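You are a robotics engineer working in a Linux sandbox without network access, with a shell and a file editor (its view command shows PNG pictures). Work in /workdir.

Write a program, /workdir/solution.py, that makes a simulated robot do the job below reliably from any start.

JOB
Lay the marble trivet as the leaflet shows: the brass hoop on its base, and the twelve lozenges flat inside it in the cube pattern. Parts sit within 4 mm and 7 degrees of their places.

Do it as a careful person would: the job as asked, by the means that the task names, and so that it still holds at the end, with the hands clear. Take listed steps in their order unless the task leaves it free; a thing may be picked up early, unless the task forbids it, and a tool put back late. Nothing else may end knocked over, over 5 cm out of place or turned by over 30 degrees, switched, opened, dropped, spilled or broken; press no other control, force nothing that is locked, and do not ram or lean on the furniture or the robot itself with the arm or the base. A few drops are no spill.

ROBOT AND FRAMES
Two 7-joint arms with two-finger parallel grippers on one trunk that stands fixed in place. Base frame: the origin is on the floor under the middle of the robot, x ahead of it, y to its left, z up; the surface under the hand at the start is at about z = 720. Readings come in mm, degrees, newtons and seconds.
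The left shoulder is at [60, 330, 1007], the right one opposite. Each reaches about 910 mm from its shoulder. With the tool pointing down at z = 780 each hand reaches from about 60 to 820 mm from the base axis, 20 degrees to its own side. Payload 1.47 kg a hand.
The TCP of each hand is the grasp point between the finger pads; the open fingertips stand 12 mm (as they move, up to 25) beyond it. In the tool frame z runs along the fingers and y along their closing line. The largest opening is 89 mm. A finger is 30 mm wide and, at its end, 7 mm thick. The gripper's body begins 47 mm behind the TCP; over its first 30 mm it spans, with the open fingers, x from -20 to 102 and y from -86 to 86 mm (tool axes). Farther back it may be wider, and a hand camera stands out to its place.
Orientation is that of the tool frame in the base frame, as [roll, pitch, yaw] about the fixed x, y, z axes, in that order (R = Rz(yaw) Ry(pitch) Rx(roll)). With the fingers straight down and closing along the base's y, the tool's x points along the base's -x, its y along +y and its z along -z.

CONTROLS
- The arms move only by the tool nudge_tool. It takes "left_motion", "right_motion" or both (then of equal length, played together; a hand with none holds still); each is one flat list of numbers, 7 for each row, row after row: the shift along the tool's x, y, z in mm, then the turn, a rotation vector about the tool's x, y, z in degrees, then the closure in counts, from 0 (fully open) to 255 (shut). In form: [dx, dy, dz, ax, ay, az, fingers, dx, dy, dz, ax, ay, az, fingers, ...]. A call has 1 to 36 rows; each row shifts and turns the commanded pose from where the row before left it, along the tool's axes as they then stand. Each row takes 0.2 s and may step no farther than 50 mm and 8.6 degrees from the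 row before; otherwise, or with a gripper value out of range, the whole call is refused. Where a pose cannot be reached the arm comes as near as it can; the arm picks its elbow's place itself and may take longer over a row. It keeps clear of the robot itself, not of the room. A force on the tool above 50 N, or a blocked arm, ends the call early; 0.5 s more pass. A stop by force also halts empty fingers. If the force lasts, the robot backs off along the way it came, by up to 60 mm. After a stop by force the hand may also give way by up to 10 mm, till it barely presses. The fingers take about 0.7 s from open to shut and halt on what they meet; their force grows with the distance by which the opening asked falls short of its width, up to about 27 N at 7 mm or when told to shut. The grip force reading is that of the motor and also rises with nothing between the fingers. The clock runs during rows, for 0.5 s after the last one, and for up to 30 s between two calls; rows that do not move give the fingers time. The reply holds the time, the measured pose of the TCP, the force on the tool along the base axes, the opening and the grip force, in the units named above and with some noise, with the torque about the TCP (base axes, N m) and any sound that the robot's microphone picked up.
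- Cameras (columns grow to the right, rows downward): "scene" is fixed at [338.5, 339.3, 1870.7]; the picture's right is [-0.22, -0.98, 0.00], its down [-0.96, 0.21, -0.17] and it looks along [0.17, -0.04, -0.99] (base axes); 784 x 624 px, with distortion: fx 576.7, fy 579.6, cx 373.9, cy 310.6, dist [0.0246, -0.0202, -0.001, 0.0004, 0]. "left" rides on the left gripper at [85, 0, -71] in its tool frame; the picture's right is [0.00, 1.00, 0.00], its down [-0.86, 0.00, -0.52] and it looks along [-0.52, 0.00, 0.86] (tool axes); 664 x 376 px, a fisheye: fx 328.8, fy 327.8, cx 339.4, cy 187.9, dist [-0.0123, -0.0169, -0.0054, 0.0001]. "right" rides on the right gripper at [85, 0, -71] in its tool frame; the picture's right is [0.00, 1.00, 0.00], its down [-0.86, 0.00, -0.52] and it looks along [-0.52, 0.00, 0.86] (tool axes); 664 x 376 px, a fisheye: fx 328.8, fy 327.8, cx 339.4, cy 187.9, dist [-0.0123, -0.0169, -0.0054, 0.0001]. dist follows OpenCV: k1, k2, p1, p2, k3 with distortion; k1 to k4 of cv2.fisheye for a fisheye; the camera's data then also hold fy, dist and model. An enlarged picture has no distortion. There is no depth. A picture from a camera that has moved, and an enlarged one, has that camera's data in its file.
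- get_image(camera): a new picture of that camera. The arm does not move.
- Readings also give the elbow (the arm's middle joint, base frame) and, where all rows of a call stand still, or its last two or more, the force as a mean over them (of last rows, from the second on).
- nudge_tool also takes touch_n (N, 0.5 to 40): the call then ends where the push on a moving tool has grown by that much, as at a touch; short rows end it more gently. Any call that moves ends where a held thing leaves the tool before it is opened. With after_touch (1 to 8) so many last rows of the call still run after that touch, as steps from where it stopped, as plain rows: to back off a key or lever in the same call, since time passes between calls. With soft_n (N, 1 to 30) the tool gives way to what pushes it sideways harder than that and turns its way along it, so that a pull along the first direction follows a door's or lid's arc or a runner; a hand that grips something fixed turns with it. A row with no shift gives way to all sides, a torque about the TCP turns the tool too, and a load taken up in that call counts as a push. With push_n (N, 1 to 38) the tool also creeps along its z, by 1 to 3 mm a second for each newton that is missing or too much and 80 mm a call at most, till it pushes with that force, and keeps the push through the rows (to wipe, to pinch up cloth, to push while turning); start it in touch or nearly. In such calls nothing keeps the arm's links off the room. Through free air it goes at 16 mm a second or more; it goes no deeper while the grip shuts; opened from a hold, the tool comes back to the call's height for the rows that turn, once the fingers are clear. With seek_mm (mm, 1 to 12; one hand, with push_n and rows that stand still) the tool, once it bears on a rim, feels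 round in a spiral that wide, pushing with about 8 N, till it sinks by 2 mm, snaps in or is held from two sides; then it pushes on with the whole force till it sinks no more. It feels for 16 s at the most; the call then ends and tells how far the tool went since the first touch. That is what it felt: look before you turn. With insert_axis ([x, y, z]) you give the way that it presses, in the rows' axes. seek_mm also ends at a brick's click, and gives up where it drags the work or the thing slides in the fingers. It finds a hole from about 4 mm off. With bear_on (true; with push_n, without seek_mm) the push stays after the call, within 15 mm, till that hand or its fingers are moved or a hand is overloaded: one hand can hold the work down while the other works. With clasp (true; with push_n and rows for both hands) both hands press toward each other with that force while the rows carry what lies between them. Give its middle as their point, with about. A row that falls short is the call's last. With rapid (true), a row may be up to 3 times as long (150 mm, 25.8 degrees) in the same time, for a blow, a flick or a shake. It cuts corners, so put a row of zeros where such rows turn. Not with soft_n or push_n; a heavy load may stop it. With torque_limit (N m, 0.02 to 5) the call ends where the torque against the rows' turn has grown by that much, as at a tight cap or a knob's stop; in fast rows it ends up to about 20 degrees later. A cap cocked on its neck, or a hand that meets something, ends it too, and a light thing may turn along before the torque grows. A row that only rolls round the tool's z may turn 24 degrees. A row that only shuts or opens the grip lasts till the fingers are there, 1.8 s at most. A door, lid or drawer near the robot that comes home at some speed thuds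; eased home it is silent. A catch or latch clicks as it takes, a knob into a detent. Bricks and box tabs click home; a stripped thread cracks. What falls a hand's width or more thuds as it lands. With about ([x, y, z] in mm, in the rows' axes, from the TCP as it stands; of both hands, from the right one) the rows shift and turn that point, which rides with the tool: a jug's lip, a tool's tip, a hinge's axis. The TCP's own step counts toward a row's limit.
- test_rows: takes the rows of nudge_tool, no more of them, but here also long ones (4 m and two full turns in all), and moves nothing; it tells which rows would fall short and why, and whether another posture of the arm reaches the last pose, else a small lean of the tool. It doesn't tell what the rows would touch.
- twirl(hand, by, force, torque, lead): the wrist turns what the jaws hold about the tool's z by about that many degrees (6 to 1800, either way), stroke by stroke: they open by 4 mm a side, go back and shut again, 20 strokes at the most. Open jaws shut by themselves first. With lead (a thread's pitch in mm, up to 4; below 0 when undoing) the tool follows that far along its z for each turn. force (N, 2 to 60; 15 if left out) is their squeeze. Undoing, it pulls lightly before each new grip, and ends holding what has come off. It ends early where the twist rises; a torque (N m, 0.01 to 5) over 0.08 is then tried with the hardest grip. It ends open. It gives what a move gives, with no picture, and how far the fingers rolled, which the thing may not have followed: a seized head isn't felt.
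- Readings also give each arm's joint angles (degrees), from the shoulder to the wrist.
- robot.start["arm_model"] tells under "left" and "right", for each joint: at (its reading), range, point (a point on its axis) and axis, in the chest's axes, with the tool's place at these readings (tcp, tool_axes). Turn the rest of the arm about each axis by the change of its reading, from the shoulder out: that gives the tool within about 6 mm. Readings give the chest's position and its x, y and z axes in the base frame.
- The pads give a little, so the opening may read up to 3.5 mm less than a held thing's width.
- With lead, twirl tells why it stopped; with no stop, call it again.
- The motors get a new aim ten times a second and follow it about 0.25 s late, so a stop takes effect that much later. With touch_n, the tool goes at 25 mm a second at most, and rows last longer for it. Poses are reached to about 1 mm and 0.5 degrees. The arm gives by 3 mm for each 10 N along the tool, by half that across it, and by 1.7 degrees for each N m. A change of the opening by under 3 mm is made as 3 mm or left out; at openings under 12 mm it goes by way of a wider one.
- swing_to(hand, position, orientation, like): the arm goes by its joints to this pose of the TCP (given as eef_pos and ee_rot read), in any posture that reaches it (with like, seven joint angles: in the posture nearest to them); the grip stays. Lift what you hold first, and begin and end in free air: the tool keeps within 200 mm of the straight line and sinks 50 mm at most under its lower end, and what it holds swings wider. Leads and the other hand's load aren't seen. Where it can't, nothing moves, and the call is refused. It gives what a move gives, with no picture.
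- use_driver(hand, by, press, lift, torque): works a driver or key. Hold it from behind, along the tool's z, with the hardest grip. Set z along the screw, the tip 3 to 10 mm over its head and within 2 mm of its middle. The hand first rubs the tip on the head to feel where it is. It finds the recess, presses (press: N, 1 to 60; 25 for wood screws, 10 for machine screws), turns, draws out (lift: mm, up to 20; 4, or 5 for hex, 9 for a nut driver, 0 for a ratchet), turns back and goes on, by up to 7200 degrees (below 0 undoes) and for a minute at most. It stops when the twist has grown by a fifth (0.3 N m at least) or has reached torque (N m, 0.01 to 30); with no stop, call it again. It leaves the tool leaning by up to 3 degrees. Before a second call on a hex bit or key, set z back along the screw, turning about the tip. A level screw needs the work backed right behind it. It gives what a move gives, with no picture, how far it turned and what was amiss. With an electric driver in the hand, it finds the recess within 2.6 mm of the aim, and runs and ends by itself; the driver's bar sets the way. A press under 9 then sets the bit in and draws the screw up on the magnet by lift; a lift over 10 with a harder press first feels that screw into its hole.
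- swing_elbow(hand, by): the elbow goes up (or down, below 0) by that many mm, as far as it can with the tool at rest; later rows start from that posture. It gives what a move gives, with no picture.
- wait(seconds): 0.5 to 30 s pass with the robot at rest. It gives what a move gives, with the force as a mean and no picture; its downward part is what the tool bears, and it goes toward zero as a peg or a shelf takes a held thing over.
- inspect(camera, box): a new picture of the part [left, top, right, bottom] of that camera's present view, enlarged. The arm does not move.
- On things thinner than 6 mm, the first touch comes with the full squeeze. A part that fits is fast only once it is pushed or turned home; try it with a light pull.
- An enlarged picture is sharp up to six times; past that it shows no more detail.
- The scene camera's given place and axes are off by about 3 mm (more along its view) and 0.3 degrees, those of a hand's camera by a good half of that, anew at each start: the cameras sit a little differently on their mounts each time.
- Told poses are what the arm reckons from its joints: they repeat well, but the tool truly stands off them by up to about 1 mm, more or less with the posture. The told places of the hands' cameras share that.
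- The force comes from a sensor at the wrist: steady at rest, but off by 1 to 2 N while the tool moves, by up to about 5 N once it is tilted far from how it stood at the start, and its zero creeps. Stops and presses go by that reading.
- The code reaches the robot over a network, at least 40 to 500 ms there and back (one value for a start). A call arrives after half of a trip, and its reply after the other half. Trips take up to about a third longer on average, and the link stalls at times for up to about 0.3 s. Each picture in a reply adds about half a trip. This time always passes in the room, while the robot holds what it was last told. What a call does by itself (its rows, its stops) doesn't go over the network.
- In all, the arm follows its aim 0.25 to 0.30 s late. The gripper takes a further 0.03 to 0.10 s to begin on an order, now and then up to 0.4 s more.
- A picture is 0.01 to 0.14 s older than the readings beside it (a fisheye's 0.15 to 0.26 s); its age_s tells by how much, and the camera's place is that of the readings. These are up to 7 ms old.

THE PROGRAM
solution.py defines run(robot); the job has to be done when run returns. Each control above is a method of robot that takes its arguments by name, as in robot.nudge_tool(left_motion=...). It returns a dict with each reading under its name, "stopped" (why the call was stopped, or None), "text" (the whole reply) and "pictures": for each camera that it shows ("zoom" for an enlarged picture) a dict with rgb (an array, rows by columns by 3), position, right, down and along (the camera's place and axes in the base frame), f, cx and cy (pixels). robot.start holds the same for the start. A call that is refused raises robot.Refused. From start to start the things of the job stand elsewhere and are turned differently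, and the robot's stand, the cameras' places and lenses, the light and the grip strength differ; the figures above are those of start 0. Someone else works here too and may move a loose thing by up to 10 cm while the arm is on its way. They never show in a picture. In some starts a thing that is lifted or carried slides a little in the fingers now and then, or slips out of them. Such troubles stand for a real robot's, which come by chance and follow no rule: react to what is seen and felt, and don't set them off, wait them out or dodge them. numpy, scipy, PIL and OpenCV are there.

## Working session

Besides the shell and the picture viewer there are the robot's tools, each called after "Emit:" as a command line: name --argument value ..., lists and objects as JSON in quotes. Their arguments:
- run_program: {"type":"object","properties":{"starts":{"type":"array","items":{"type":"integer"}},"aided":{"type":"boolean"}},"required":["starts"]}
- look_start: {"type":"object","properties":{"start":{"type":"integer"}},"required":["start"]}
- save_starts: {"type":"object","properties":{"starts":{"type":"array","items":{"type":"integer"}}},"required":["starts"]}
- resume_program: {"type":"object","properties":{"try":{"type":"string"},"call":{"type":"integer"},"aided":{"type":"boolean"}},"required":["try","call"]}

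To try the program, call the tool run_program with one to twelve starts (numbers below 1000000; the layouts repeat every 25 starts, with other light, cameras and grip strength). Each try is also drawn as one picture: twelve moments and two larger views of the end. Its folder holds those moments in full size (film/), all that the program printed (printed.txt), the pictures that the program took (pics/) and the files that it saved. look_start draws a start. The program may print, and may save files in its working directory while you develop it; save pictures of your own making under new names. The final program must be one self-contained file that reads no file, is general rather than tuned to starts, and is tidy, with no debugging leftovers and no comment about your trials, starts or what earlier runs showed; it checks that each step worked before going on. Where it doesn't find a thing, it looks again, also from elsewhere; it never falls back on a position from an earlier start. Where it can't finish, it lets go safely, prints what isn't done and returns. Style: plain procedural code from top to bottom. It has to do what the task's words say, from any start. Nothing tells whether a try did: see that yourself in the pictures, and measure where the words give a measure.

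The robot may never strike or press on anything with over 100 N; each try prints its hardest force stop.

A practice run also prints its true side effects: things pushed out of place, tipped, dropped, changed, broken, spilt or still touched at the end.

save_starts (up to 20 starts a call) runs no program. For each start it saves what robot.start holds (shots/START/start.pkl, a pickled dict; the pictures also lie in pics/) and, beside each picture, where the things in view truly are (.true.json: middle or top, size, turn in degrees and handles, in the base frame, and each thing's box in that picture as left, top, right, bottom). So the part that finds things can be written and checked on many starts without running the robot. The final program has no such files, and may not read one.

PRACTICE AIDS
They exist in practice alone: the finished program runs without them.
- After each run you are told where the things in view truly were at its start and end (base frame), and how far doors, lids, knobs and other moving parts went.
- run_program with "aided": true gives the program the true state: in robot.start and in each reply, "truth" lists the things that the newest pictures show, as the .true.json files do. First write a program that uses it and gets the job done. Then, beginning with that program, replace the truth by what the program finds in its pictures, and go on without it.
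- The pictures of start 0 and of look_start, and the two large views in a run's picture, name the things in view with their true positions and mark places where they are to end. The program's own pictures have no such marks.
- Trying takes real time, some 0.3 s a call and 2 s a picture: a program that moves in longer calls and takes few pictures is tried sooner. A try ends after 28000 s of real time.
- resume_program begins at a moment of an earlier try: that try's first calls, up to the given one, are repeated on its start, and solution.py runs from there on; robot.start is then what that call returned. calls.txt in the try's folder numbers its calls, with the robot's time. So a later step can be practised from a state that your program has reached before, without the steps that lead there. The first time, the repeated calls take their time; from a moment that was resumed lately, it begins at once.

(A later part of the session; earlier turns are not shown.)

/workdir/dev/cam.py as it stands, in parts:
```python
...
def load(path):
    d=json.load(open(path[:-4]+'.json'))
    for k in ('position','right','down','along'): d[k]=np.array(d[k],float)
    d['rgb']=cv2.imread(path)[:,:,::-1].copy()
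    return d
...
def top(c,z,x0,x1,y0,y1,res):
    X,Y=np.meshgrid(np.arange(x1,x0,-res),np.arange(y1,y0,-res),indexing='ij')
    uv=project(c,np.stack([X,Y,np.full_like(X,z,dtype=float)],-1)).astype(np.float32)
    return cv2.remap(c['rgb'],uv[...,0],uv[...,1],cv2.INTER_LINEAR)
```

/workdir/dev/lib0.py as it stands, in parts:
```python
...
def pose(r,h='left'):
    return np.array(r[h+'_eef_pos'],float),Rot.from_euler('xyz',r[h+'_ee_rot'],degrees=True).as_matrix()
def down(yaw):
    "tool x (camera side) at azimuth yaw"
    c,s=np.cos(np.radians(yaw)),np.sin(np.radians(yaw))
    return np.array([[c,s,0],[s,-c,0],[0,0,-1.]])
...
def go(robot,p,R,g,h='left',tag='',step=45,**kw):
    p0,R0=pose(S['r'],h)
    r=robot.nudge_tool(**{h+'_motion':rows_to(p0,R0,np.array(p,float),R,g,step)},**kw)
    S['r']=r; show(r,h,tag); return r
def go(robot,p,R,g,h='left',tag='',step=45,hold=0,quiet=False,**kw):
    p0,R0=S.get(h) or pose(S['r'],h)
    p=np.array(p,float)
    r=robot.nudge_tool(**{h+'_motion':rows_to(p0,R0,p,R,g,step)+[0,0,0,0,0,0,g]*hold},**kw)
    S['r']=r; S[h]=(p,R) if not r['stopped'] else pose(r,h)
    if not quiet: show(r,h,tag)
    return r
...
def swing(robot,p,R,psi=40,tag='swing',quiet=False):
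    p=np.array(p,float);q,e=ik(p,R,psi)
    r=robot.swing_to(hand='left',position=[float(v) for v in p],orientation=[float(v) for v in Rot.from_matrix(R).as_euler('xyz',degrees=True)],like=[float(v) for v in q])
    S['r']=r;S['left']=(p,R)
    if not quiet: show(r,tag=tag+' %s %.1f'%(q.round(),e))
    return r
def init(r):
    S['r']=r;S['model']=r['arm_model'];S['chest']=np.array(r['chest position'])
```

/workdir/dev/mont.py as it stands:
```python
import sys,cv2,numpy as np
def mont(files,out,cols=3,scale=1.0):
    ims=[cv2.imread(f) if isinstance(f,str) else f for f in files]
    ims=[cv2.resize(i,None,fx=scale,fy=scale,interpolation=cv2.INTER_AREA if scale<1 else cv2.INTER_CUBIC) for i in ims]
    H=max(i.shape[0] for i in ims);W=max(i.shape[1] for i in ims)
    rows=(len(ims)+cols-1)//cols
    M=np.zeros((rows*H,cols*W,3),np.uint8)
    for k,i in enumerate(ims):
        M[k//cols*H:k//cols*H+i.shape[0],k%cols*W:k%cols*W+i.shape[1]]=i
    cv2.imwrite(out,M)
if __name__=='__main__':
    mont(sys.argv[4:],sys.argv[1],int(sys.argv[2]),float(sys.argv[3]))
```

Emit:
run_program --starts '[0]'

```text
start 0: the program ran to its end; ended at 88 s after 62 calls; force stops 0; side effects: none; picture: runs/007_start0/film.png
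truly, at the start (base frame, mm): brass hoop middle [416.0, 569.0, 726.0], turned 109.0 degrees; marble lozenge middle [654.0, -98.0, 725.0], turned -159.0 degrees; marble lozenge middle [500.0, 91.0, 725.0], turned 40.0 degrees; marble lozenge middle [825.0, -52.0, 725.0], turned 25.0 degrees; marble lozenge middle [484.0, 198.0, 725.0], turned 87.0 degrees; marble lozenge middle [599.0, 179.0, 725.0], turned 11.0 degrees; marble lozenge middle [747.0, 503.0, 725.0], turned -76.0 degrees; marble lozenge middle [608.0, -7.0, 725.0], turned -14.0 degrees; marble lozenge middle [735.0, 241.0, 725.0], turned -38.0 degrees; marble lozenge middle [715.0, 120.0, 725.0], turned -71.0 degrees; marble lozenge middle [598.0, 664.0, 725.0], turned -65.0 degrees; marble lozenge middle [595.0, 98.0, 725.0], turned -89.0 degrees; marble lozenge middle [723.0, 13.0, 725.0], turned -172.0 degrees; trivet base middle [605.0, 330.0, 726.0], turned -90.0 degrees
truly, at the end (base frame, mm): brass hoop middle [416.0, 569.0, 726.0], turned 109.0 degrees; marble lozenge middle [654.0, -98.0, 725.0], turned -159.0 degrees; marble lozenge middle [500.0, 91.0, 725.0], turned 40.0 degrees; marble lozenge middle [825.0, -52.0, 725.0], turned 25.0 degrees; marble lozenge middle [484.0, 198.0, 725.0], turned 87.0 degrees; marble lozenge middle [599.0, 179.0, 725.0], turned 11.0 degrees; marble lozenge middle [747.0, 503.0, 725.0], turned -76.0 degrees; marble lozenge middle [608.0, -7.0, 725.0], turned -14.0 degrees; marble lozenge middle [735.0, 241.0, 725.0], turned -38.0 degrees; marble lozenge middle [715.0, 120.0, 725.0], turned -71.0 degrees; marble lozenge middle [598.0, 664.0, 725.0], turned -65.0 degrees; marble lozenge middle [595.0, 98.0, 725.0], turned -89.0 degrees; marble lozenge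 middle [723.0, 13.0, 725.0], turned -172.0 degrees; trivet base middle [605.0, 330.0, 726.0], turned -90.0 degrees; leaflet middle [895.0, 310.0, 853.0], turned -90.0 degrees
ve 67.8 [480.3 350.1 751.6] yaw 119.80 [-0.38  0.47] F [0.1, 0.2, 0.1] gap 40.4 0.1 None
touch 140 70.4 [480.6 349.8 744.2] yaw 119.80 [-0.34  0.38] F [0.0, -0.1, 0.1] gap 40.4 0.0 stopped in row 10 (left hand): the force on the tool changed by as much as was asked; the commanded pose now lies on the row's line, as far along as the tool got
  w 71.6 [480.6 349.8 744.2] yaw 119.80 [-0.34  0.38] F [0.0, 0.0, 0.4] gap 40.4 0.1 None
above 73.3 [479.2 349.8 752.4] yaw 120.30 [ 0.1  -0.17] F [0.2, 0.0, -0.1] gap 33.6 0.1 None
touch 160 75.8 [479.4 350.3 744.8] yaw 120.20 [ 0.1  -0.17] F [0.2, 0.2, 0.4] gap 33.6 0.1 stopped in row 10 (left hand): the force on the tool changed by as much as was asked; the commanded pose now lies on the row's line, as far along as the tool got
  w 77.0 [479.4 350.3 744.8] yaw 120.30 [ 0.1  -0.17] F [0.3, 0.3, 0.2] gap 33.6 0.0 None
above 78.7 [480.2 350.1 751.5] yaw 119.80 [ 0.1  -0.17] F [0.2, 0.3, 0.1] gap 19.6 0.1 None
touch 200 81.1 [480.5 350.3 745.3] yaw 119.80 [ 0.05 -0.09] F [0.1, 0.2, 0.5] gap 19.6 0.1 stopped in row 9 (left hand): the force on the tool changed by as much as was asked; the commanded pose now lies on the row's line, as far along as the tool got
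  w 82.3 [480.5 350.3 745.3] yaw 119.80 [ 0.1  -0.17] F [0.2, 0.4, 0.3] gap 19.6 0.1 None
above 84.0 [479.2 349.8 751.6] yaw 120.10 [0.09 0.05] F [0.3, 0.0, 0.2] gap 0.0 21.8 None
touch 255 86.6 [479.6 349.7 744.4] yaw 120.00 [0.09 0.05] F [0.1, 0.0, 0.3] gap 0.0 22.2 stopped in row 10 (left hand): the force on the tool changed by as much as was asked; the commanded pose now lies on the row's line, as far along as the tool got
  w 87.8 [479.6 349.8 744.4] yaw 120.00 [0.09 0.05] F [0.3, 0.1, 0.4] gap 0.0 22.7 None
time_s: 87.8
left_eef_pos: [479.6, 349.8, 744.4]
left_ee_rot: [179.9, 0.0, 120.0]
left_wrist_force: [0.3, 0.1, 0.4]
left_mean force: [0.18, 0.0, 0.37]
left_wrist_torque: [-0.03, 0.04, 0.0]
left_finger_gap: 0.0
left_grip_force: 22.7
left_joint angles: [65.7, 41.3, -65.3, 134.6, 60.5, 43.5, 75.3]
left_elbow: [190.0, 158.0, 1213.0]
right_eef_pos: [399.7, -400.4, 1049.8]
right_ee_rot: [180.0, 0.0, -180.0]
right_wrist_force: [0.0, 0.3, 0.1]
right_mean force: [-0.04, 0.18, 0.06]
right_wrist_torque: [-0.03, 0.0, -0.01]
right_finger_gap: 88.8
right_grip_force: 0.1
right_joint angles: [30.2, -31.8, -32.4, 127.4, -16.6, 80.6, -175.4]
right_elbow: [-26.9, -413.0, 1278.9]
chest position: [0.0, 0.1, 1007.0]
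chest axes: [[1.0, 0.0, 0.0], [0.0, 1.0, 0.0], [0.0, 0.0, 1.0]]
```

```bash
cd /workdir; head -c 5200 runs/007_start0/printed.txt
```

```text
 t 2.5 [ 399.7 -400.  1049.7] yaw -179.90 z [-0.   0.2] F [-0.1, 0.3, -0.3] gap 88.8 0.0 q [30.4, -31.9, -32.6, 127.4, -16.6, 80.6, -175.5] [-27.0, -414.1, 1278.9] None
swing [ 75.  36. -89. 112.  38.  72. 122.] 0.0 t 6.4 [549.9 330.3 950.2] yaw 150.10 z [0.24 0.21] F [0.2, 0.4, 0.0] gap 88.8 0.0 q [75.4, 35.5, -89.4, 112.1, 37.6, 71.5, 122.7] [154.1, 178.0, 1244.9] None
time_s: 6.4
left_eef_pos: [549.9, 330.3, 950.2]
left_ee_rot: [179.7, 0.1, 150.1]
left_wrist_force: [0.2, 0.4, 0.0]
left_wrist_torque: [-0.08, 0.03, 0.01]
left_finger_gap: 88.8
left_grip_force: 0.0
left_joint angles: [75.4, 35.5, -89.4, 112.1, 37.6, 71.5, 122.7]
left_elbow: [154.1, 178.0, 1244.9]
right_eef_pos: [399.6, -400.4, 1049.9]
right_ee_rot: [180.0, 0.0, -180.0]
right_wrist_force: [-0.3, 0.4
swing [ 51.  48. -60. 107.  50.  57.  88.] 0.0 t 8.2 [604.7 330.2 789.8] yaw 120.20 z [-0.09 -0.05] F [0.3, 0.1, 0.0] gap 88.8 0.1 q [50.3, 46.9, -58.9, 107.1, 49.0, 56.0, 89.1] [243.1, 180.0, 1187.0] None
swing [ 0.27 -0.46 -0.92] err [-0.57 -0.34 -0.18] [-0.05  0.09 -0.03] [242.9, 180.1, 1187.8] 9.1
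swing [0.63 0.83 0.21] err [-0.43 -0.53  0.19] [ 0.   -0.   -0.16] [242.9, 180.1, 1187.8] 10.1
swing [0.09 0.87 0.63] err [ 0.11 -0.37 -0.23] [-0.    0.   -0.01] [243.1, 180.8, 1188.0] 11.0
swing [ 0.71 -0.93  0.46] err [ 0.39  0.13 -0.16] [-0.    0.   -0.35] [243.2, 180.0, 1188.1] 11.9
swing [ 0.73  0.08 -0.4 ] err [-0.53  0.42 -0.4 ] [-0.    0.    0.05] [244.0, 179.9, 1187.0] 12.8
swing [-0.94 -0.75  0.34] err [-0.16  0.55 -0.14] [-0.    0.   -0.29] [242.0, 179.9, 1189.0] 13.8
nudge [ 0.23 -0.23  0.99] err [-0.03 -0.47  0.41] [-0.    0.    0.04] [241.9, 179.9, 1188.0] 14.7
nudge [0.37 0.3  0.38] err [ 0.23  0.3  -0.38] [ 0.   -0.    0.22] [243.1, 181.1, 1188.0] 15.6
nudge [-0.73  0.44  0.05] err [0.13 0.16 0.55] [ 0.   -0.   -0.12] [242.2, 180.9, 1189.1] 16.5
nudge [-0.03  0.78  0.87] err [-0.47 -0.18 -0.37] [ 0.   -0.   -0.22] [243.0, 181.0, 1188.9] 17.4
nudge [ 0.14 -0.36  0.19] err [ 0.26 -0.24  0.11] [ 0.   -0.   -0.18] [243.1, 181.1, 1188.1] 18.3
nudge [-0.22  0.78 -0.55] err [-0.28 -0.08 -0.25] [-0.    0.   -0.05] [243.1, 181.1, 1188.1] 19.1
nudge [-0.83  0.67  0.57] err [ 0.53  0.13 -0.07] [ 0.   -0.    0.02] [242.0, 180.9, 1188.9] 20.1
nudge [ 0.75 -0.88 -0.33] err [ 0.55 -0.02 -0.07] [ 0.05 -0.09  0.2 ] [243.0, 181.0, 1188.1] 20.9
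hold [-0.1   0.59 -0.54] err [-0.3  -0.09 -0.06] [ 0.  -0.  -0.1] [242.9, 181.0, 1189.1] 22.8
hold [-0.19 -0.6  -0.82] err [-0.41  0.1   0.22] [-0.    0.   -0.16] [242.9, 180.0, 1188.1] 24.7
hold [-0.4   0.34 -0.6 ] err [-0.1   0.06 -0.1 ] [ 0.   -0.   -0.18] [242.9, 181.1, 1188.1] 26.6
hold [-0.27 -0.79  0.26] err [-0.23  0.49  0.14] [ 0.   -0.   -0.15] [242.2, 180.0, 1188.9] 28.5
hold [-0.12  0.91 -0.  ] err [-0.48  0.09  0.2 ] [-0.    0.   -0.15] [242.9, 181.1, 1189.0] 30.4
hold [0.24 0.99 0.9 ] err [0.46 0.01 0.2 ] [-0.    0.   -0.22] [242.9, 182.1, 1189.0] 32.3
hold [ 0.52 -0.01  0.06] err [-0.32 -0.09  0.04] [ 0.   -0.    0.13] [243.1, 180.8, 1188.0] 34.2
hold [-0.17  0.47  0.42] err [-0.23  0.73 -0.32] [ 0.   -0.   -0.16] [242.9, 181.1, 1189.1] 36.1
touch [-0.77  0.46  0.85] err [ 0.37 -0.46  0.45] [ 0.   -0.   -0.24] [242.0, 180.8, 1188.9] 37.0
touch [-0.97  0.73  0.96] err [0.47 0.77 0.24] [ 0.   -0.   -0.21] [243.2, 181.1, 1189.1] 37.9
touch [-0.7   0.95  0.78] err [0.2  0.35 0.42] [ 0.   -0.    0.06] [241.9, 181.0, 1189.1] 38.8
touch [-0.04 -0.54  0.6 ] err [ 0.34  0.54 -0.6 ] [ 0.   -0.   -0.15] [243.1, 181.1, 1188.0] 39.6
touch [-0.47  0.08 -0.11] err [-0.43  0.32  0.21] [ 0.   -0.   -0.16] [242.1, 181.1, 1189.0] 40.6
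touch [-0.92  0.46  0.23] err [ 0.12 -0.06 -0.13] [-0.    0.   -0.06] [242.0, 182.1, 1190.0] 41.4
touch [ 0.44 -0.97  0.52] err [-0.14  0.17 -0.12] [ 0.   -0.   -0.03] [243.0, 181.1, 1188.9] 42.3
touch [ 0.86 -0.87  0.68] err [ 0.24 -0.23 -0.68] [-0.    0.    0.17] [242.9, 182.0, 1189.0] 43.2
desc [0. 0. 0.] err [0.4 0.2 0.2] [ 0. -0. -0.] [242.9, 182.0, 1189.0] 44.1
desc [ 0.  0. -2.] err [ 0.4  0.2 -0.1] [0.04 0.14 0.  ] [243.9, 181.1, 1188.0] 45.0
desc [ 0.  0. -4.] err [ 0.4  0.3 -0.1] [0.04 0.14 0.  ] [244.9, 181.0, 1187.0] 45.9
desc [ 0.  0. -6.] err [0.3 0.2 0. ] [ 0.09  0.05 -0.  ] [245.0, 181.1, 1186.1] 46.8
desc [ 0.  0. -8.] err [ 0.1  0.4 -0.2] [ 0. -0. -0.] [246.0, 180.8, 1185.0] 47.7
desc [  0.   0. -10.] err [ 0.1  0.2 -0.2] [ 0. -0. -0.] [246.9, 180.9, 1185.0] 48.6
desc [  0.   0. -12.] err [ 0.3  0.2 -0.4] [ 0. -0. -0.] [247.0, 181.2, 1183.9] 49.5
desc [  0.   0. -14.] err [0.5 0.2 0. ] [ 0. -0. -0.] [248.1, 180.9, 1183.0] 50.4
desc [  0.   0. -16.] err [0.5 0.2 0.2] [ 0. -0. -0.] [248.9, 181.2, 1182.1] 51.2
desc [  0.   0. -18.] err [0.1 0.3 0.4] [ 0.09  0.05 -0.  ] [248.9, 181.2, 1182.1] 52.1
swing [ 74.  41. -77. 135.  56.  51.  78.] 0.0 t 53.6 [479.3 350.  789.6] yaw 119.80 z [0.04 0.14] F [0.0, 0.1, -0.2] gap 88.8 0.1 q [73.9, 39.4, -76.4, 135.1, 54.4, 49.2, 78.7] [162.9, 157.1, 1226.1] None
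above 55.3 [479.5 349.8 751.8] yaw 119.80 [-0.1   0.17] F [0.1, 0.1, 0.0] gap 88.8 0.1 None
touch 0 59.0 [479.8 349.7 738.9] yaw 119.80 [-0.1   0.17] F [-0.6, 0.1, 0.6] gap 88.8 0.1 stopped in row 15 (left hand): the force on the tool changed by as much as was asked; the co
```

```bash
cd /workdir; grep -E "^(touch [0-9]+ |  w)" runs/007_start0/printed.txt | cut -c1-110; cat dev/lib0.py > solution.py; cat >> solution.py <<'E'
def run(robot):
    init(robot.start)
    r=go(robot,[400,-400,1050],down(180),0,'right',quiet=True)
    r=swing(robot,[550,330,950],down(150),quiet=True)
    P=np.array([599,179,775.]);r=swing(robot,P,down(90),quiet=True)
    robot.wait(seconds=1)
    seq=[(0,0,0)]+[(.2*k,0,0) for k in range(1,7)]+[(1.2-.2*k,0,0) for k in range(1,7)]+[(0,.3*k,0) for k in range(1,5)]+[(0,0,20),(0,0,0),(30,0,0),(0,0,0),(0,-30,0),(0,0,0)]
    for d in seq:
        r=go(robot,P+d,down(90),0,quiet=True,hold=1)
        z=robot.inspect(camera='left',box=[284,90,394,200])['pictures']['zoom']
        print(np.round(d,2),pose(r)[0]-P,z['position']-P)
    for yaw in (180,120,60,0):
        c,s=np.cos(np.radians(yaw)),np.sin(np.radians(yaw))
        r=swing(robot,[605-30*c,330-30*s,820],down(yaw),quiet=True)
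        robot.inspect(camera='left',box=[150,0,530,376])
    for yaw in (0,60,120,180):
        c,s=np.cos(np.radians(yaw)),np.sin(np.radians(yaw))
        r=swing(robot,[500-20*c,91-20*s,775],down(yaw),quiet=True)
        robot.inspect(camera='left',box=[260,60,420,220])
    for yaw in (180,120,60):
        c,s=np.cos(np.radians(yaw)),np.sin(np.radians(yaw))
        r=swing(robot,[416-30*c,560-30*s,820],down(yaw))
        robot.inspect(camera='left',box=[150,0,530,376])
E
```

```text
touch 0 59.0 [479.8 349.7 738.9] yaw 119.80 [-0.1   0.17] F [-0.6, 0.1, 0.6] gap 88.8 0.1 stopped in row 15 (l
  w 60.2 [479.9 349.7 739. ] yaw 119.80 [-0.1   0.17] F [-0.9, 0.1, 0.2] gap 88.8 0.0 None
touch 100 64.9 [480.  350.1 742.5] yaw 120.30 [ 0.25 -0.43] F [0.3, 0.1, 0.5] gap 53.6 0.1 stopped in row 12 (
  w 66.0 [480.  350.1 742.5] yaw 120.30 [ 0.25 -0.43] F [0.2, 0.2, 0.5] gap 54.0 0.1 None
touch 140 70.4 [480.6 349.8 744.2] yaw 119.80 [-0.34  0.38] F [0.0, -0.1, 0.1] gap 40.4 0.0 stopped in row 10 
  w 71.6 [480.6 349.8 744.2] yaw 119.80 [-0.34  0.38] F [0.0, 0.0, 0.4] gap 40.4 0.1 None
touch 160 75.8 [479.4 350.3 744.8] yaw 120.20 [ 0.1  -0.17] F [0.2, 0.2, 0.4] gap 33.6 0.1 stopped in row 10 (
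  w 77.0 [479.4 350.3 744.8] yaw 120.30 [ 0.1  -0.17] F [0.3, 0.3, 0.2] gap 33.6 0.0 None
touch 200 81.1 [480.5 350.3 745.3] yaw 119.80 [ 0.05 -0.09] F [0.1, 0.2, 0.5] gap 19.6 0.1 stopped in row 9 (l
  w 82.3 [480.5 350.3 745.3] yaw 119.80 [ 0.1  -0.17] F [0.2, 0.4, 0.3] gap 19.6 0.1 None
touch 255 86.6 [479.6 349.7 744.4] yaw 120.00 [0.09 0.05] F [0.1, 0.0, 0.3] gap 0.0 22.2 stopped in row 10 (le
  w 87.8 [479.6 349.8 744.4] yaw 120.00 [0.09 0.05] F [0.3, 0.1, 0.4] gap 0.0 22.7 None
```

Emit:
run_program --starts '[0]'

```text
start 0: the program ran to its end; ended at 75 s after 72 calls; force stops 0; side effects: none; picture: runs/008_start0/film.png
truly, at the start (base frame, mm): brass hoop middle [416.0, 569.0, 726.0], turned 109.0 degrees; marble lozenge middle [654.0, -98.0, 725.0], turned -159.0 degrees; marble lozenge middle [500.0, 91.0, 725.0], turned 40.0 degrees; marble lozenge middle [825.0, -52.0, 725.0], turned 25.0 degrees; marble lozenge middle [484.0, 198.0, 725.0], turned 87.0 degrees; marble lozenge middle [599.0, 179.0, 725.0], turned 11.0 degrees; marble lozenge middle [747.0, 503.0, 725.0], turned -76.0 degrees; marble lozenge middle [608.0, -7.0, 725.0], turned -14.0 degrees; marble lozenge middle [735.0, 241.0, 725.0], turned -38.0 degrees; marble lozenge middle [715.0, 120.0, 725.0], turned -71.0 degrees; marble lozenge middle [598.0, 664.0, 725.0], turned -65.0 degrees; marble lozenge middle [595.0, 98.0, 725.0], turned -89.0 degrees; marble lozenge middle [723.0, 13.0, 725.0], turned -172.0 degrees; trivet base middle [605.0, 330.0, 726.0], turned -90.0 degrees
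truly, at the end (base frame, mm): brass hoop middle [416.0, 569.0, 726.0], turned 109.0 degrees; marble lozenge middle [654.0, -98.0, 725.0], turned -159.0 degrees; marble lozenge middle [500.0, 91.0, 725.0], turned 40.0 degrees; marble lozenge middle [825.0, -52.0, 725.0], turned 25.0 degrees; marble lozenge middle [484.0, 198.0, 725.0], turned 87.0 degrees; marble lozenge middle [599.0, 179.0, 725.0], turned 11.0 degrees; marble lozenge middle [747.0, 503.0, 725.0], turned -76.0 degrees; marble lozenge middle [608.0, -7.0, 725.0], turned -14.0 degrees; marble lozenge middle [735.0, 241.0, 725.0], turned -38.0 degrees; marble lozenge middle [715.0, 120.0, 725.0], turned -71.0 degrees; marble lozenge middle [598.0, 664.0, 725.0], turned -65.0 degrees; marble lozenge middle [595.0, 98.0, 725.0], turned -89.0 degrees; marble lozenge middle [723.0, 13.0, 725.0], turned -172.0 degrees; trivet base middle [605.0, 330.0, 726.0], turned -90.0 degrees
[0 0 0] [0.1 0.  0.1] [ 0.2 85.3 70.8]
[0.2 0.  0. ] [0.1 0.  0.1] [ 0.2 85.3 70.8]
[0.4 0.  0. ] [0.1 0.  0.1] [ 0.2 85.3 70.8]
[0.6 0.  0. ] [0.1 0.  0.1] [ 0.2 85.3 70.8]
[0.8 0.  0. ] [ 1.1 -0.2  0.1] [ 1.2 85.1 70.7]
[1. 0. 0.] [ 1.1 -0.2  0.2] [ 1.2 85.1 70.8]
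[1.2 0.  0. ] [ 1.1 -0.2  0.2] [ 1.2 85.1 70.8]
[1. 0. 0.] [ 1.1 -0.2  0.2] [ 1.2 85.1 70.8]
[0.8 0.  0. ] [ 1.1 -0.2  0.2] [ 1.2 85.1 70.8]
[0.6 0.  0. ] [ 1.1 -0.2  0.2] [ 1.2 85.1 70.8]
[0.4 0.  0. ] [ 0.2 -0.1  0.1] [ 0.4 85.1 70.9]
[0.2 0.  0. ] [ 0.2 -0.1  0. ] [ 0.4 85.1 70.9]
[-0.  0.  0.] [ 0.2 -0.1  0. ] [ 0.4 85.1 70.9]
[0.  0.3 0. ] [ 0.2 -0.1  0. ] [ 0.4 85.1 70.9]
[0.  0.6 0. ] [ 0.2 -0.1  0. ] [ 0.4 85.1 70.9]
[0.  0.9 0. ] [0.2 1.  0.2] [ 0.5 86.4 70.8]
[0.  1.2 0. ] [0.2 0.9 0.2] [ 0.5 86.4 70.8]
[ 0  0 20] [-0.4  0.4 19.8] [-0.2 85.9 90.4]
[0 0 0] [ 0.1 -0.1 -0.1] [ 0.3 85.3 70.7]
[30  0  0] [29.8  0.2 -0.3] [29.9 84.9 70.5]
[0 0 0] [-0.4  0.2 -0.2] [-0.1 85.5 70.2]
[  0 -30   0] [  0.2 -30.4  -0.3] [ 0.4 55.2 70.4]
[0 0 0] [ 0.3  0.2 -0.4] [ 0.4 85.6 70.3]
swing [ 44.  40. -79. 128.  51.  55. 113.] 0.0 t 70.0 [446.  559.7 820. ] yaw 180.00 z [0.  0.1] F [0.3, 0.2, 0.1] gap 88.8 0.0 q [43.7, 39.7, -78.3, 128.6, 50.2, 54.4, 113.8] [236.9, 232.1, 1225.2] None
swing [ 52.  40. -83. 134.  52.  54.  54.] 0.0 t 72.3 [430.9 533.5 820.1] yaw 120.10 z [0.22 0.01] F [0.1, 0.2, 0.2] gap 88.8 0.0 q [52.1, 38.1, -83.0, 134.2, 50.4, 52.8, 55.1] [215.0, 215.0, 1233.9] None
swing [ 57.  39. -88. 139.  52.  53.  -9.] 0.0 t 74.7 [401.6 533.9 819.8] yaw 60.00 z [ 0.22 -0.01] F [0.2, 0.1, 0.0] gap 88.8 0.1 q [56.8, 37.5, -88.2, 139.4, 50.8, 51.9, -7.9] [202.2, 208.1, 1237.8] None
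```

```bash
cd /workdir; python3 - <<'E'
import glob,cv2,numpy as np,sys
sys.path.insert(0,'dev')
from cam import *
from mont import mont
fs=sorted(glob.glob('runs/008_start0/pics/*zoom.png'))
L=open('runs/008_start0/printed.txt').read().split('\n')
c0=load(fs[0]);g0=cv2.cvtColor(c0['rgb'],cv2.COLOR_RGB2GRAY).astype(np.float32)
def t(c):
    c=dict(c,position=c0['position'],right=c0['right'],down=c0['down'],along=c0['along'])
    return cv2.cvtColor(top(c,730,575,625,160,200,.1),cv2.COLOR_RGB2GRAY).astype(np.float32)
a=t(c0)
for f,l in zip(fs[:23],L):
    b=t(load(f));W=np.eye(2,3,dtype=np.float32)
    try:
        s,_=cv2.phaseCorrelate(a,b);W[:,2]=s
        cv2.findTransformECC(a,b,W,cv2.MOTION_TRANSLATION,(3,100,1e-6),None,5)
    except Exception as e: pass
    print(l,'  seen',(W[::-1,2]*.1).round(2))
mont([fs[0]]+fs[23:],'dev/a.png',4,.7)
E
```

```text
[0 0 0] [0.1 0.  0.1] [ 0.2 85.3 70.8]   seen [ 0. -0.]
[0.2 0.  0. ] [0.1 0.  0.1] [ 0.2 85.3 70.8]   seen [-0.01 -0.  ]
[0.4 0.  0. ] [0.1 0.  0.1] [ 0.2 85.3 70.8]   seen [-0. -0.]
[0.6 0.  0. ] [0.1 0.  0.1] [ 0.2 85.3 70.8]   seen [-0.  0.]
[0.8 0.  0. ] [ 1.1 -0.2  0.1] [ 1.2 85.1 70.7]   seen [0.25 0.  ]
[1. 0. 0.] [ 1.1 -0.2  0.2] [ 1.2 85.1 70.8]   seen [ 0.22 -0.  ]
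[1.2 0.  0. ] [ 1.1 -0.2  0.2] [ 1.2 85.1 70.8]   seen [ 0.23 -0.01]
[1. 0. 0.] [ 1.1 -0.2  0.2] [ 1.2 85.1 70.8]   seen [ 0.23 -0.  ]
[0.8 0.  0. ] [ 1.1 -0.2  0.2] [ 1.2 85.1 70.8]   seen [ 0.22 -0.01]
[0.6 0.  0. ] [ 1.1 -0.2  0.2] [ 1.2 85.1 70.8]   seen [ 0.21 -0.  ]
[0.4 0.  0. ] [ 0.2 -0.1  0.1] [ 0.4 85.1 70.9]   seen [-0. -0.]
[0.2 0.  0. ] [ 0.2 -0.1  0. ] [ 0.4 85.1 70.9]   seen [-0.    0.01]
[-0.  0.  0.] [ 0.2 -0.1  0. ] [ 0.4 85.1 70.9]   seen [-0.  0.]
[0.  0.3 0. ] [ 0.2 -0.1  0. ] [ 0.4 85.1 70.9]   seen [-0.  0.]
[0.  0.6 0. ] [ 0.2 -0.1  0. ] [ 0.4 85.1 70.9]   seen [0. 0.]
[0.  0.9 0. ] [0.2 1.  0.2] [ 0.5 86.4 70.8]   seen [0.03 0.06]
[0.  1.2 0. ] [0.2 0.9 0.2] [ 0.5 86.4 70.8]   seen [0.03 0.06]
[ 0  0 20] [-0.4  0.4 19.8] [-0.2 85.9 90.4]   seen [-0.08 -0.08]
[0 0 0] [ 0.1 -0.1 -0.1] [ 0.3 85.3 70.7]   seen [0.01 0.  ]
[30  0  0] [29.8  0.2 -0.3] [29.9 84.9 70.5]   seen [-9.79 -0.06]
[0 0 0] [-0.4  0.2 -0.2] [-0.1 85.5 70.2]   seen [-0.04  0.04]
[  0 -30   0] [  0.2 -30.4  -0.3] [ 0.4 55.2 70.4]   seen [-0.09 -0.26]
[0 0 0] [ 0.3  0.2 -0.4] [ 0.4 85.6 70.3]   seen [0.   0.04]
```

View /workdir/dev/a.png

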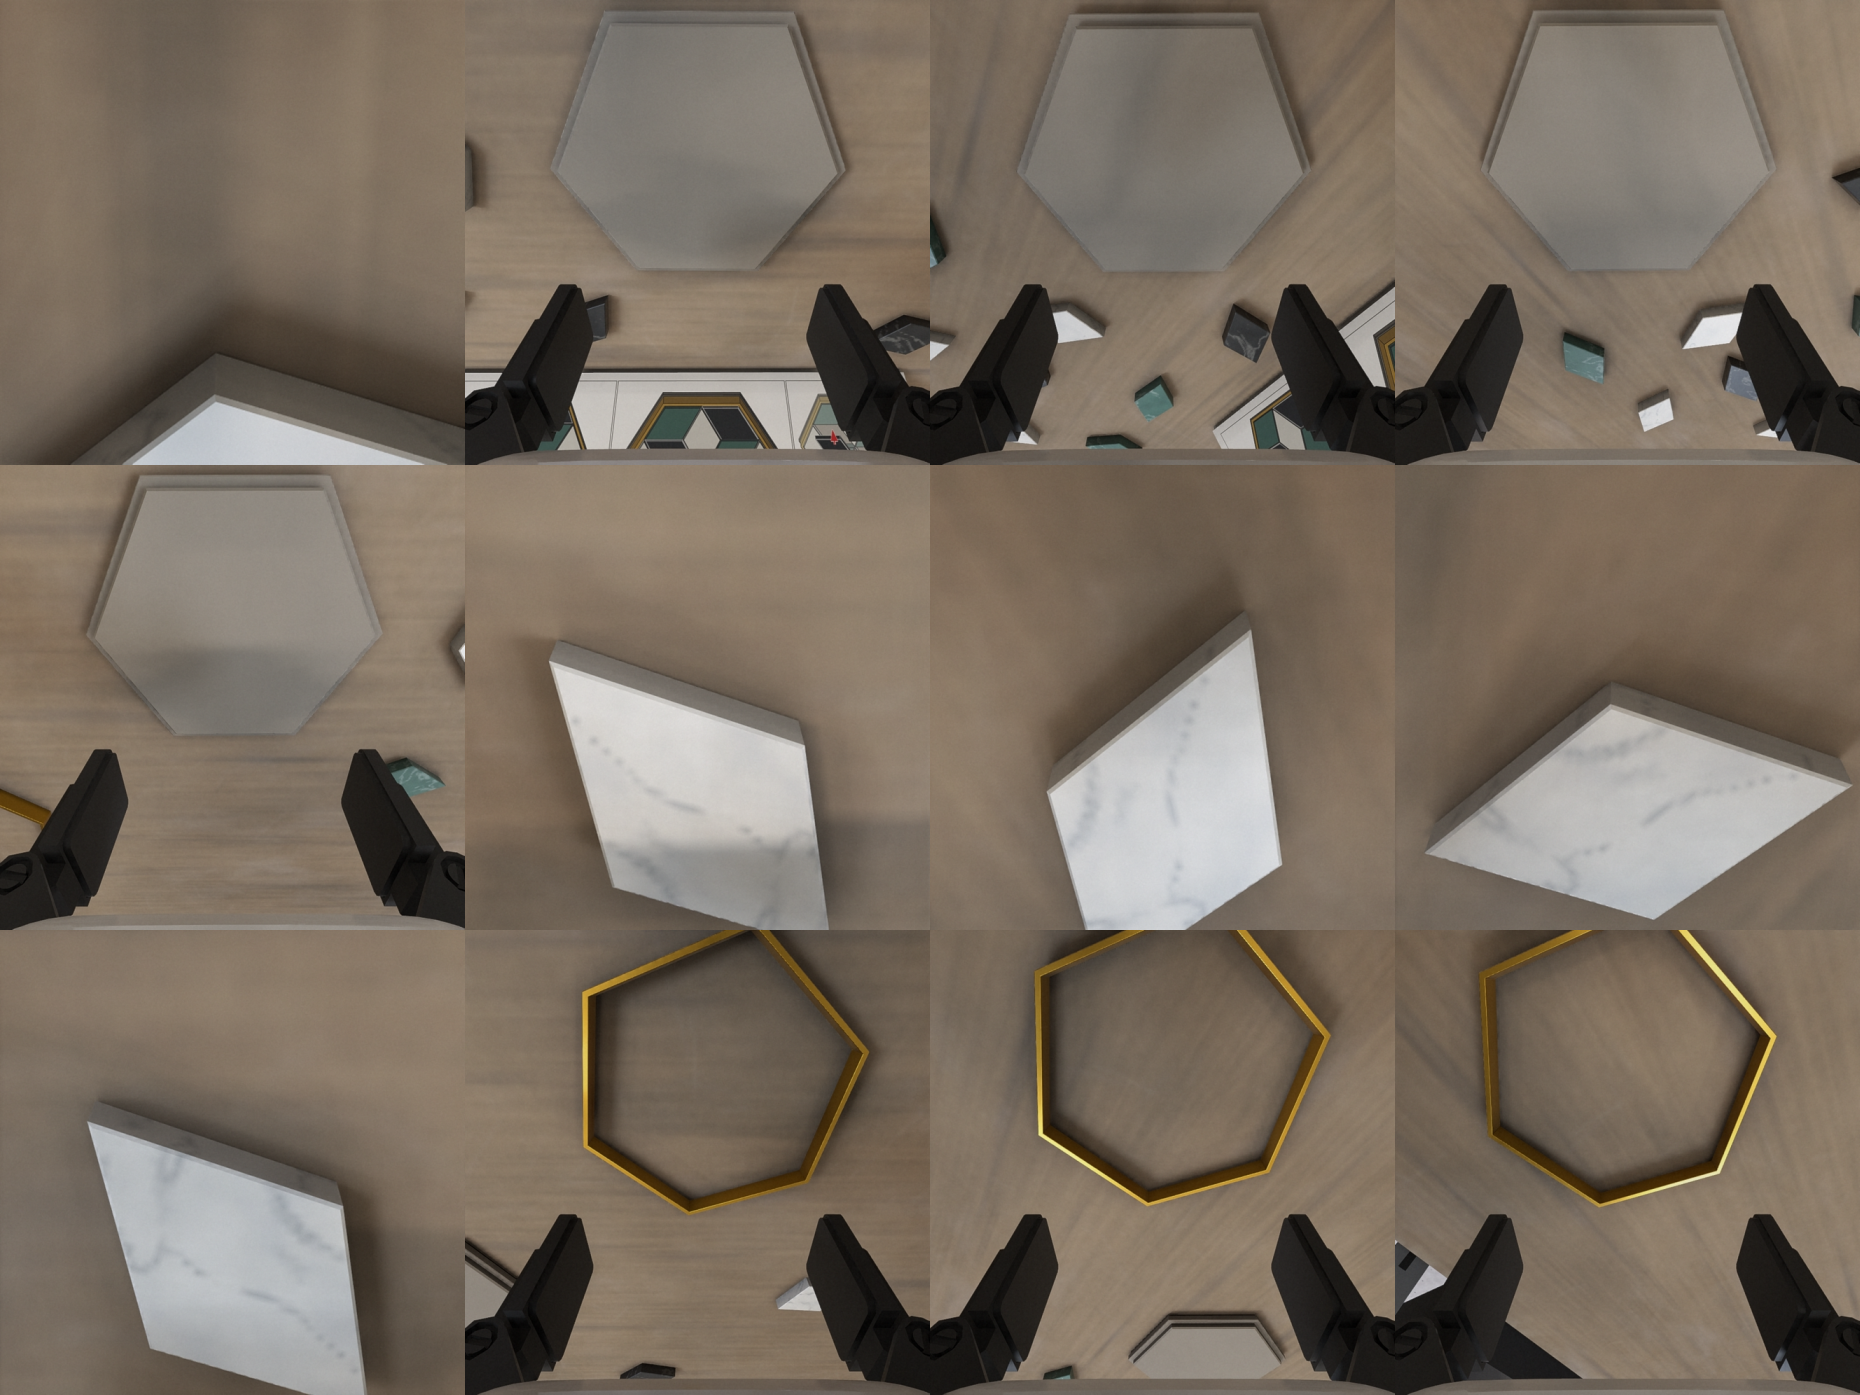

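```bash
cd /workdir; python3 - <<'E'
import glob,cv2,numpy as np,sys
sys.path.insert(0,'dev')
from mont import mont
fs=sorted(glob.glob('runs/008_start0/pics/*zoom.png'))
z=sorted(glob.glob('runs/004_start3/pics/*zoom.png'))
def crop(f,x,y,w=160,h=120,k=4):
    return cv2.resize(cv2.imread(f)[y:y+h,x:x+w],None,fx=k,fy=k,interpolation=cv2.INTER_CUBIC)
mont([crop(fs[0],230,480),crop(fs[27],100,230),crop(z[3],200,340),crop(z[0],170,350),crop(z[0],20,280),crop(z[1],50,320)],'dev/a.png',3)
E
```

```text
(no output)
```

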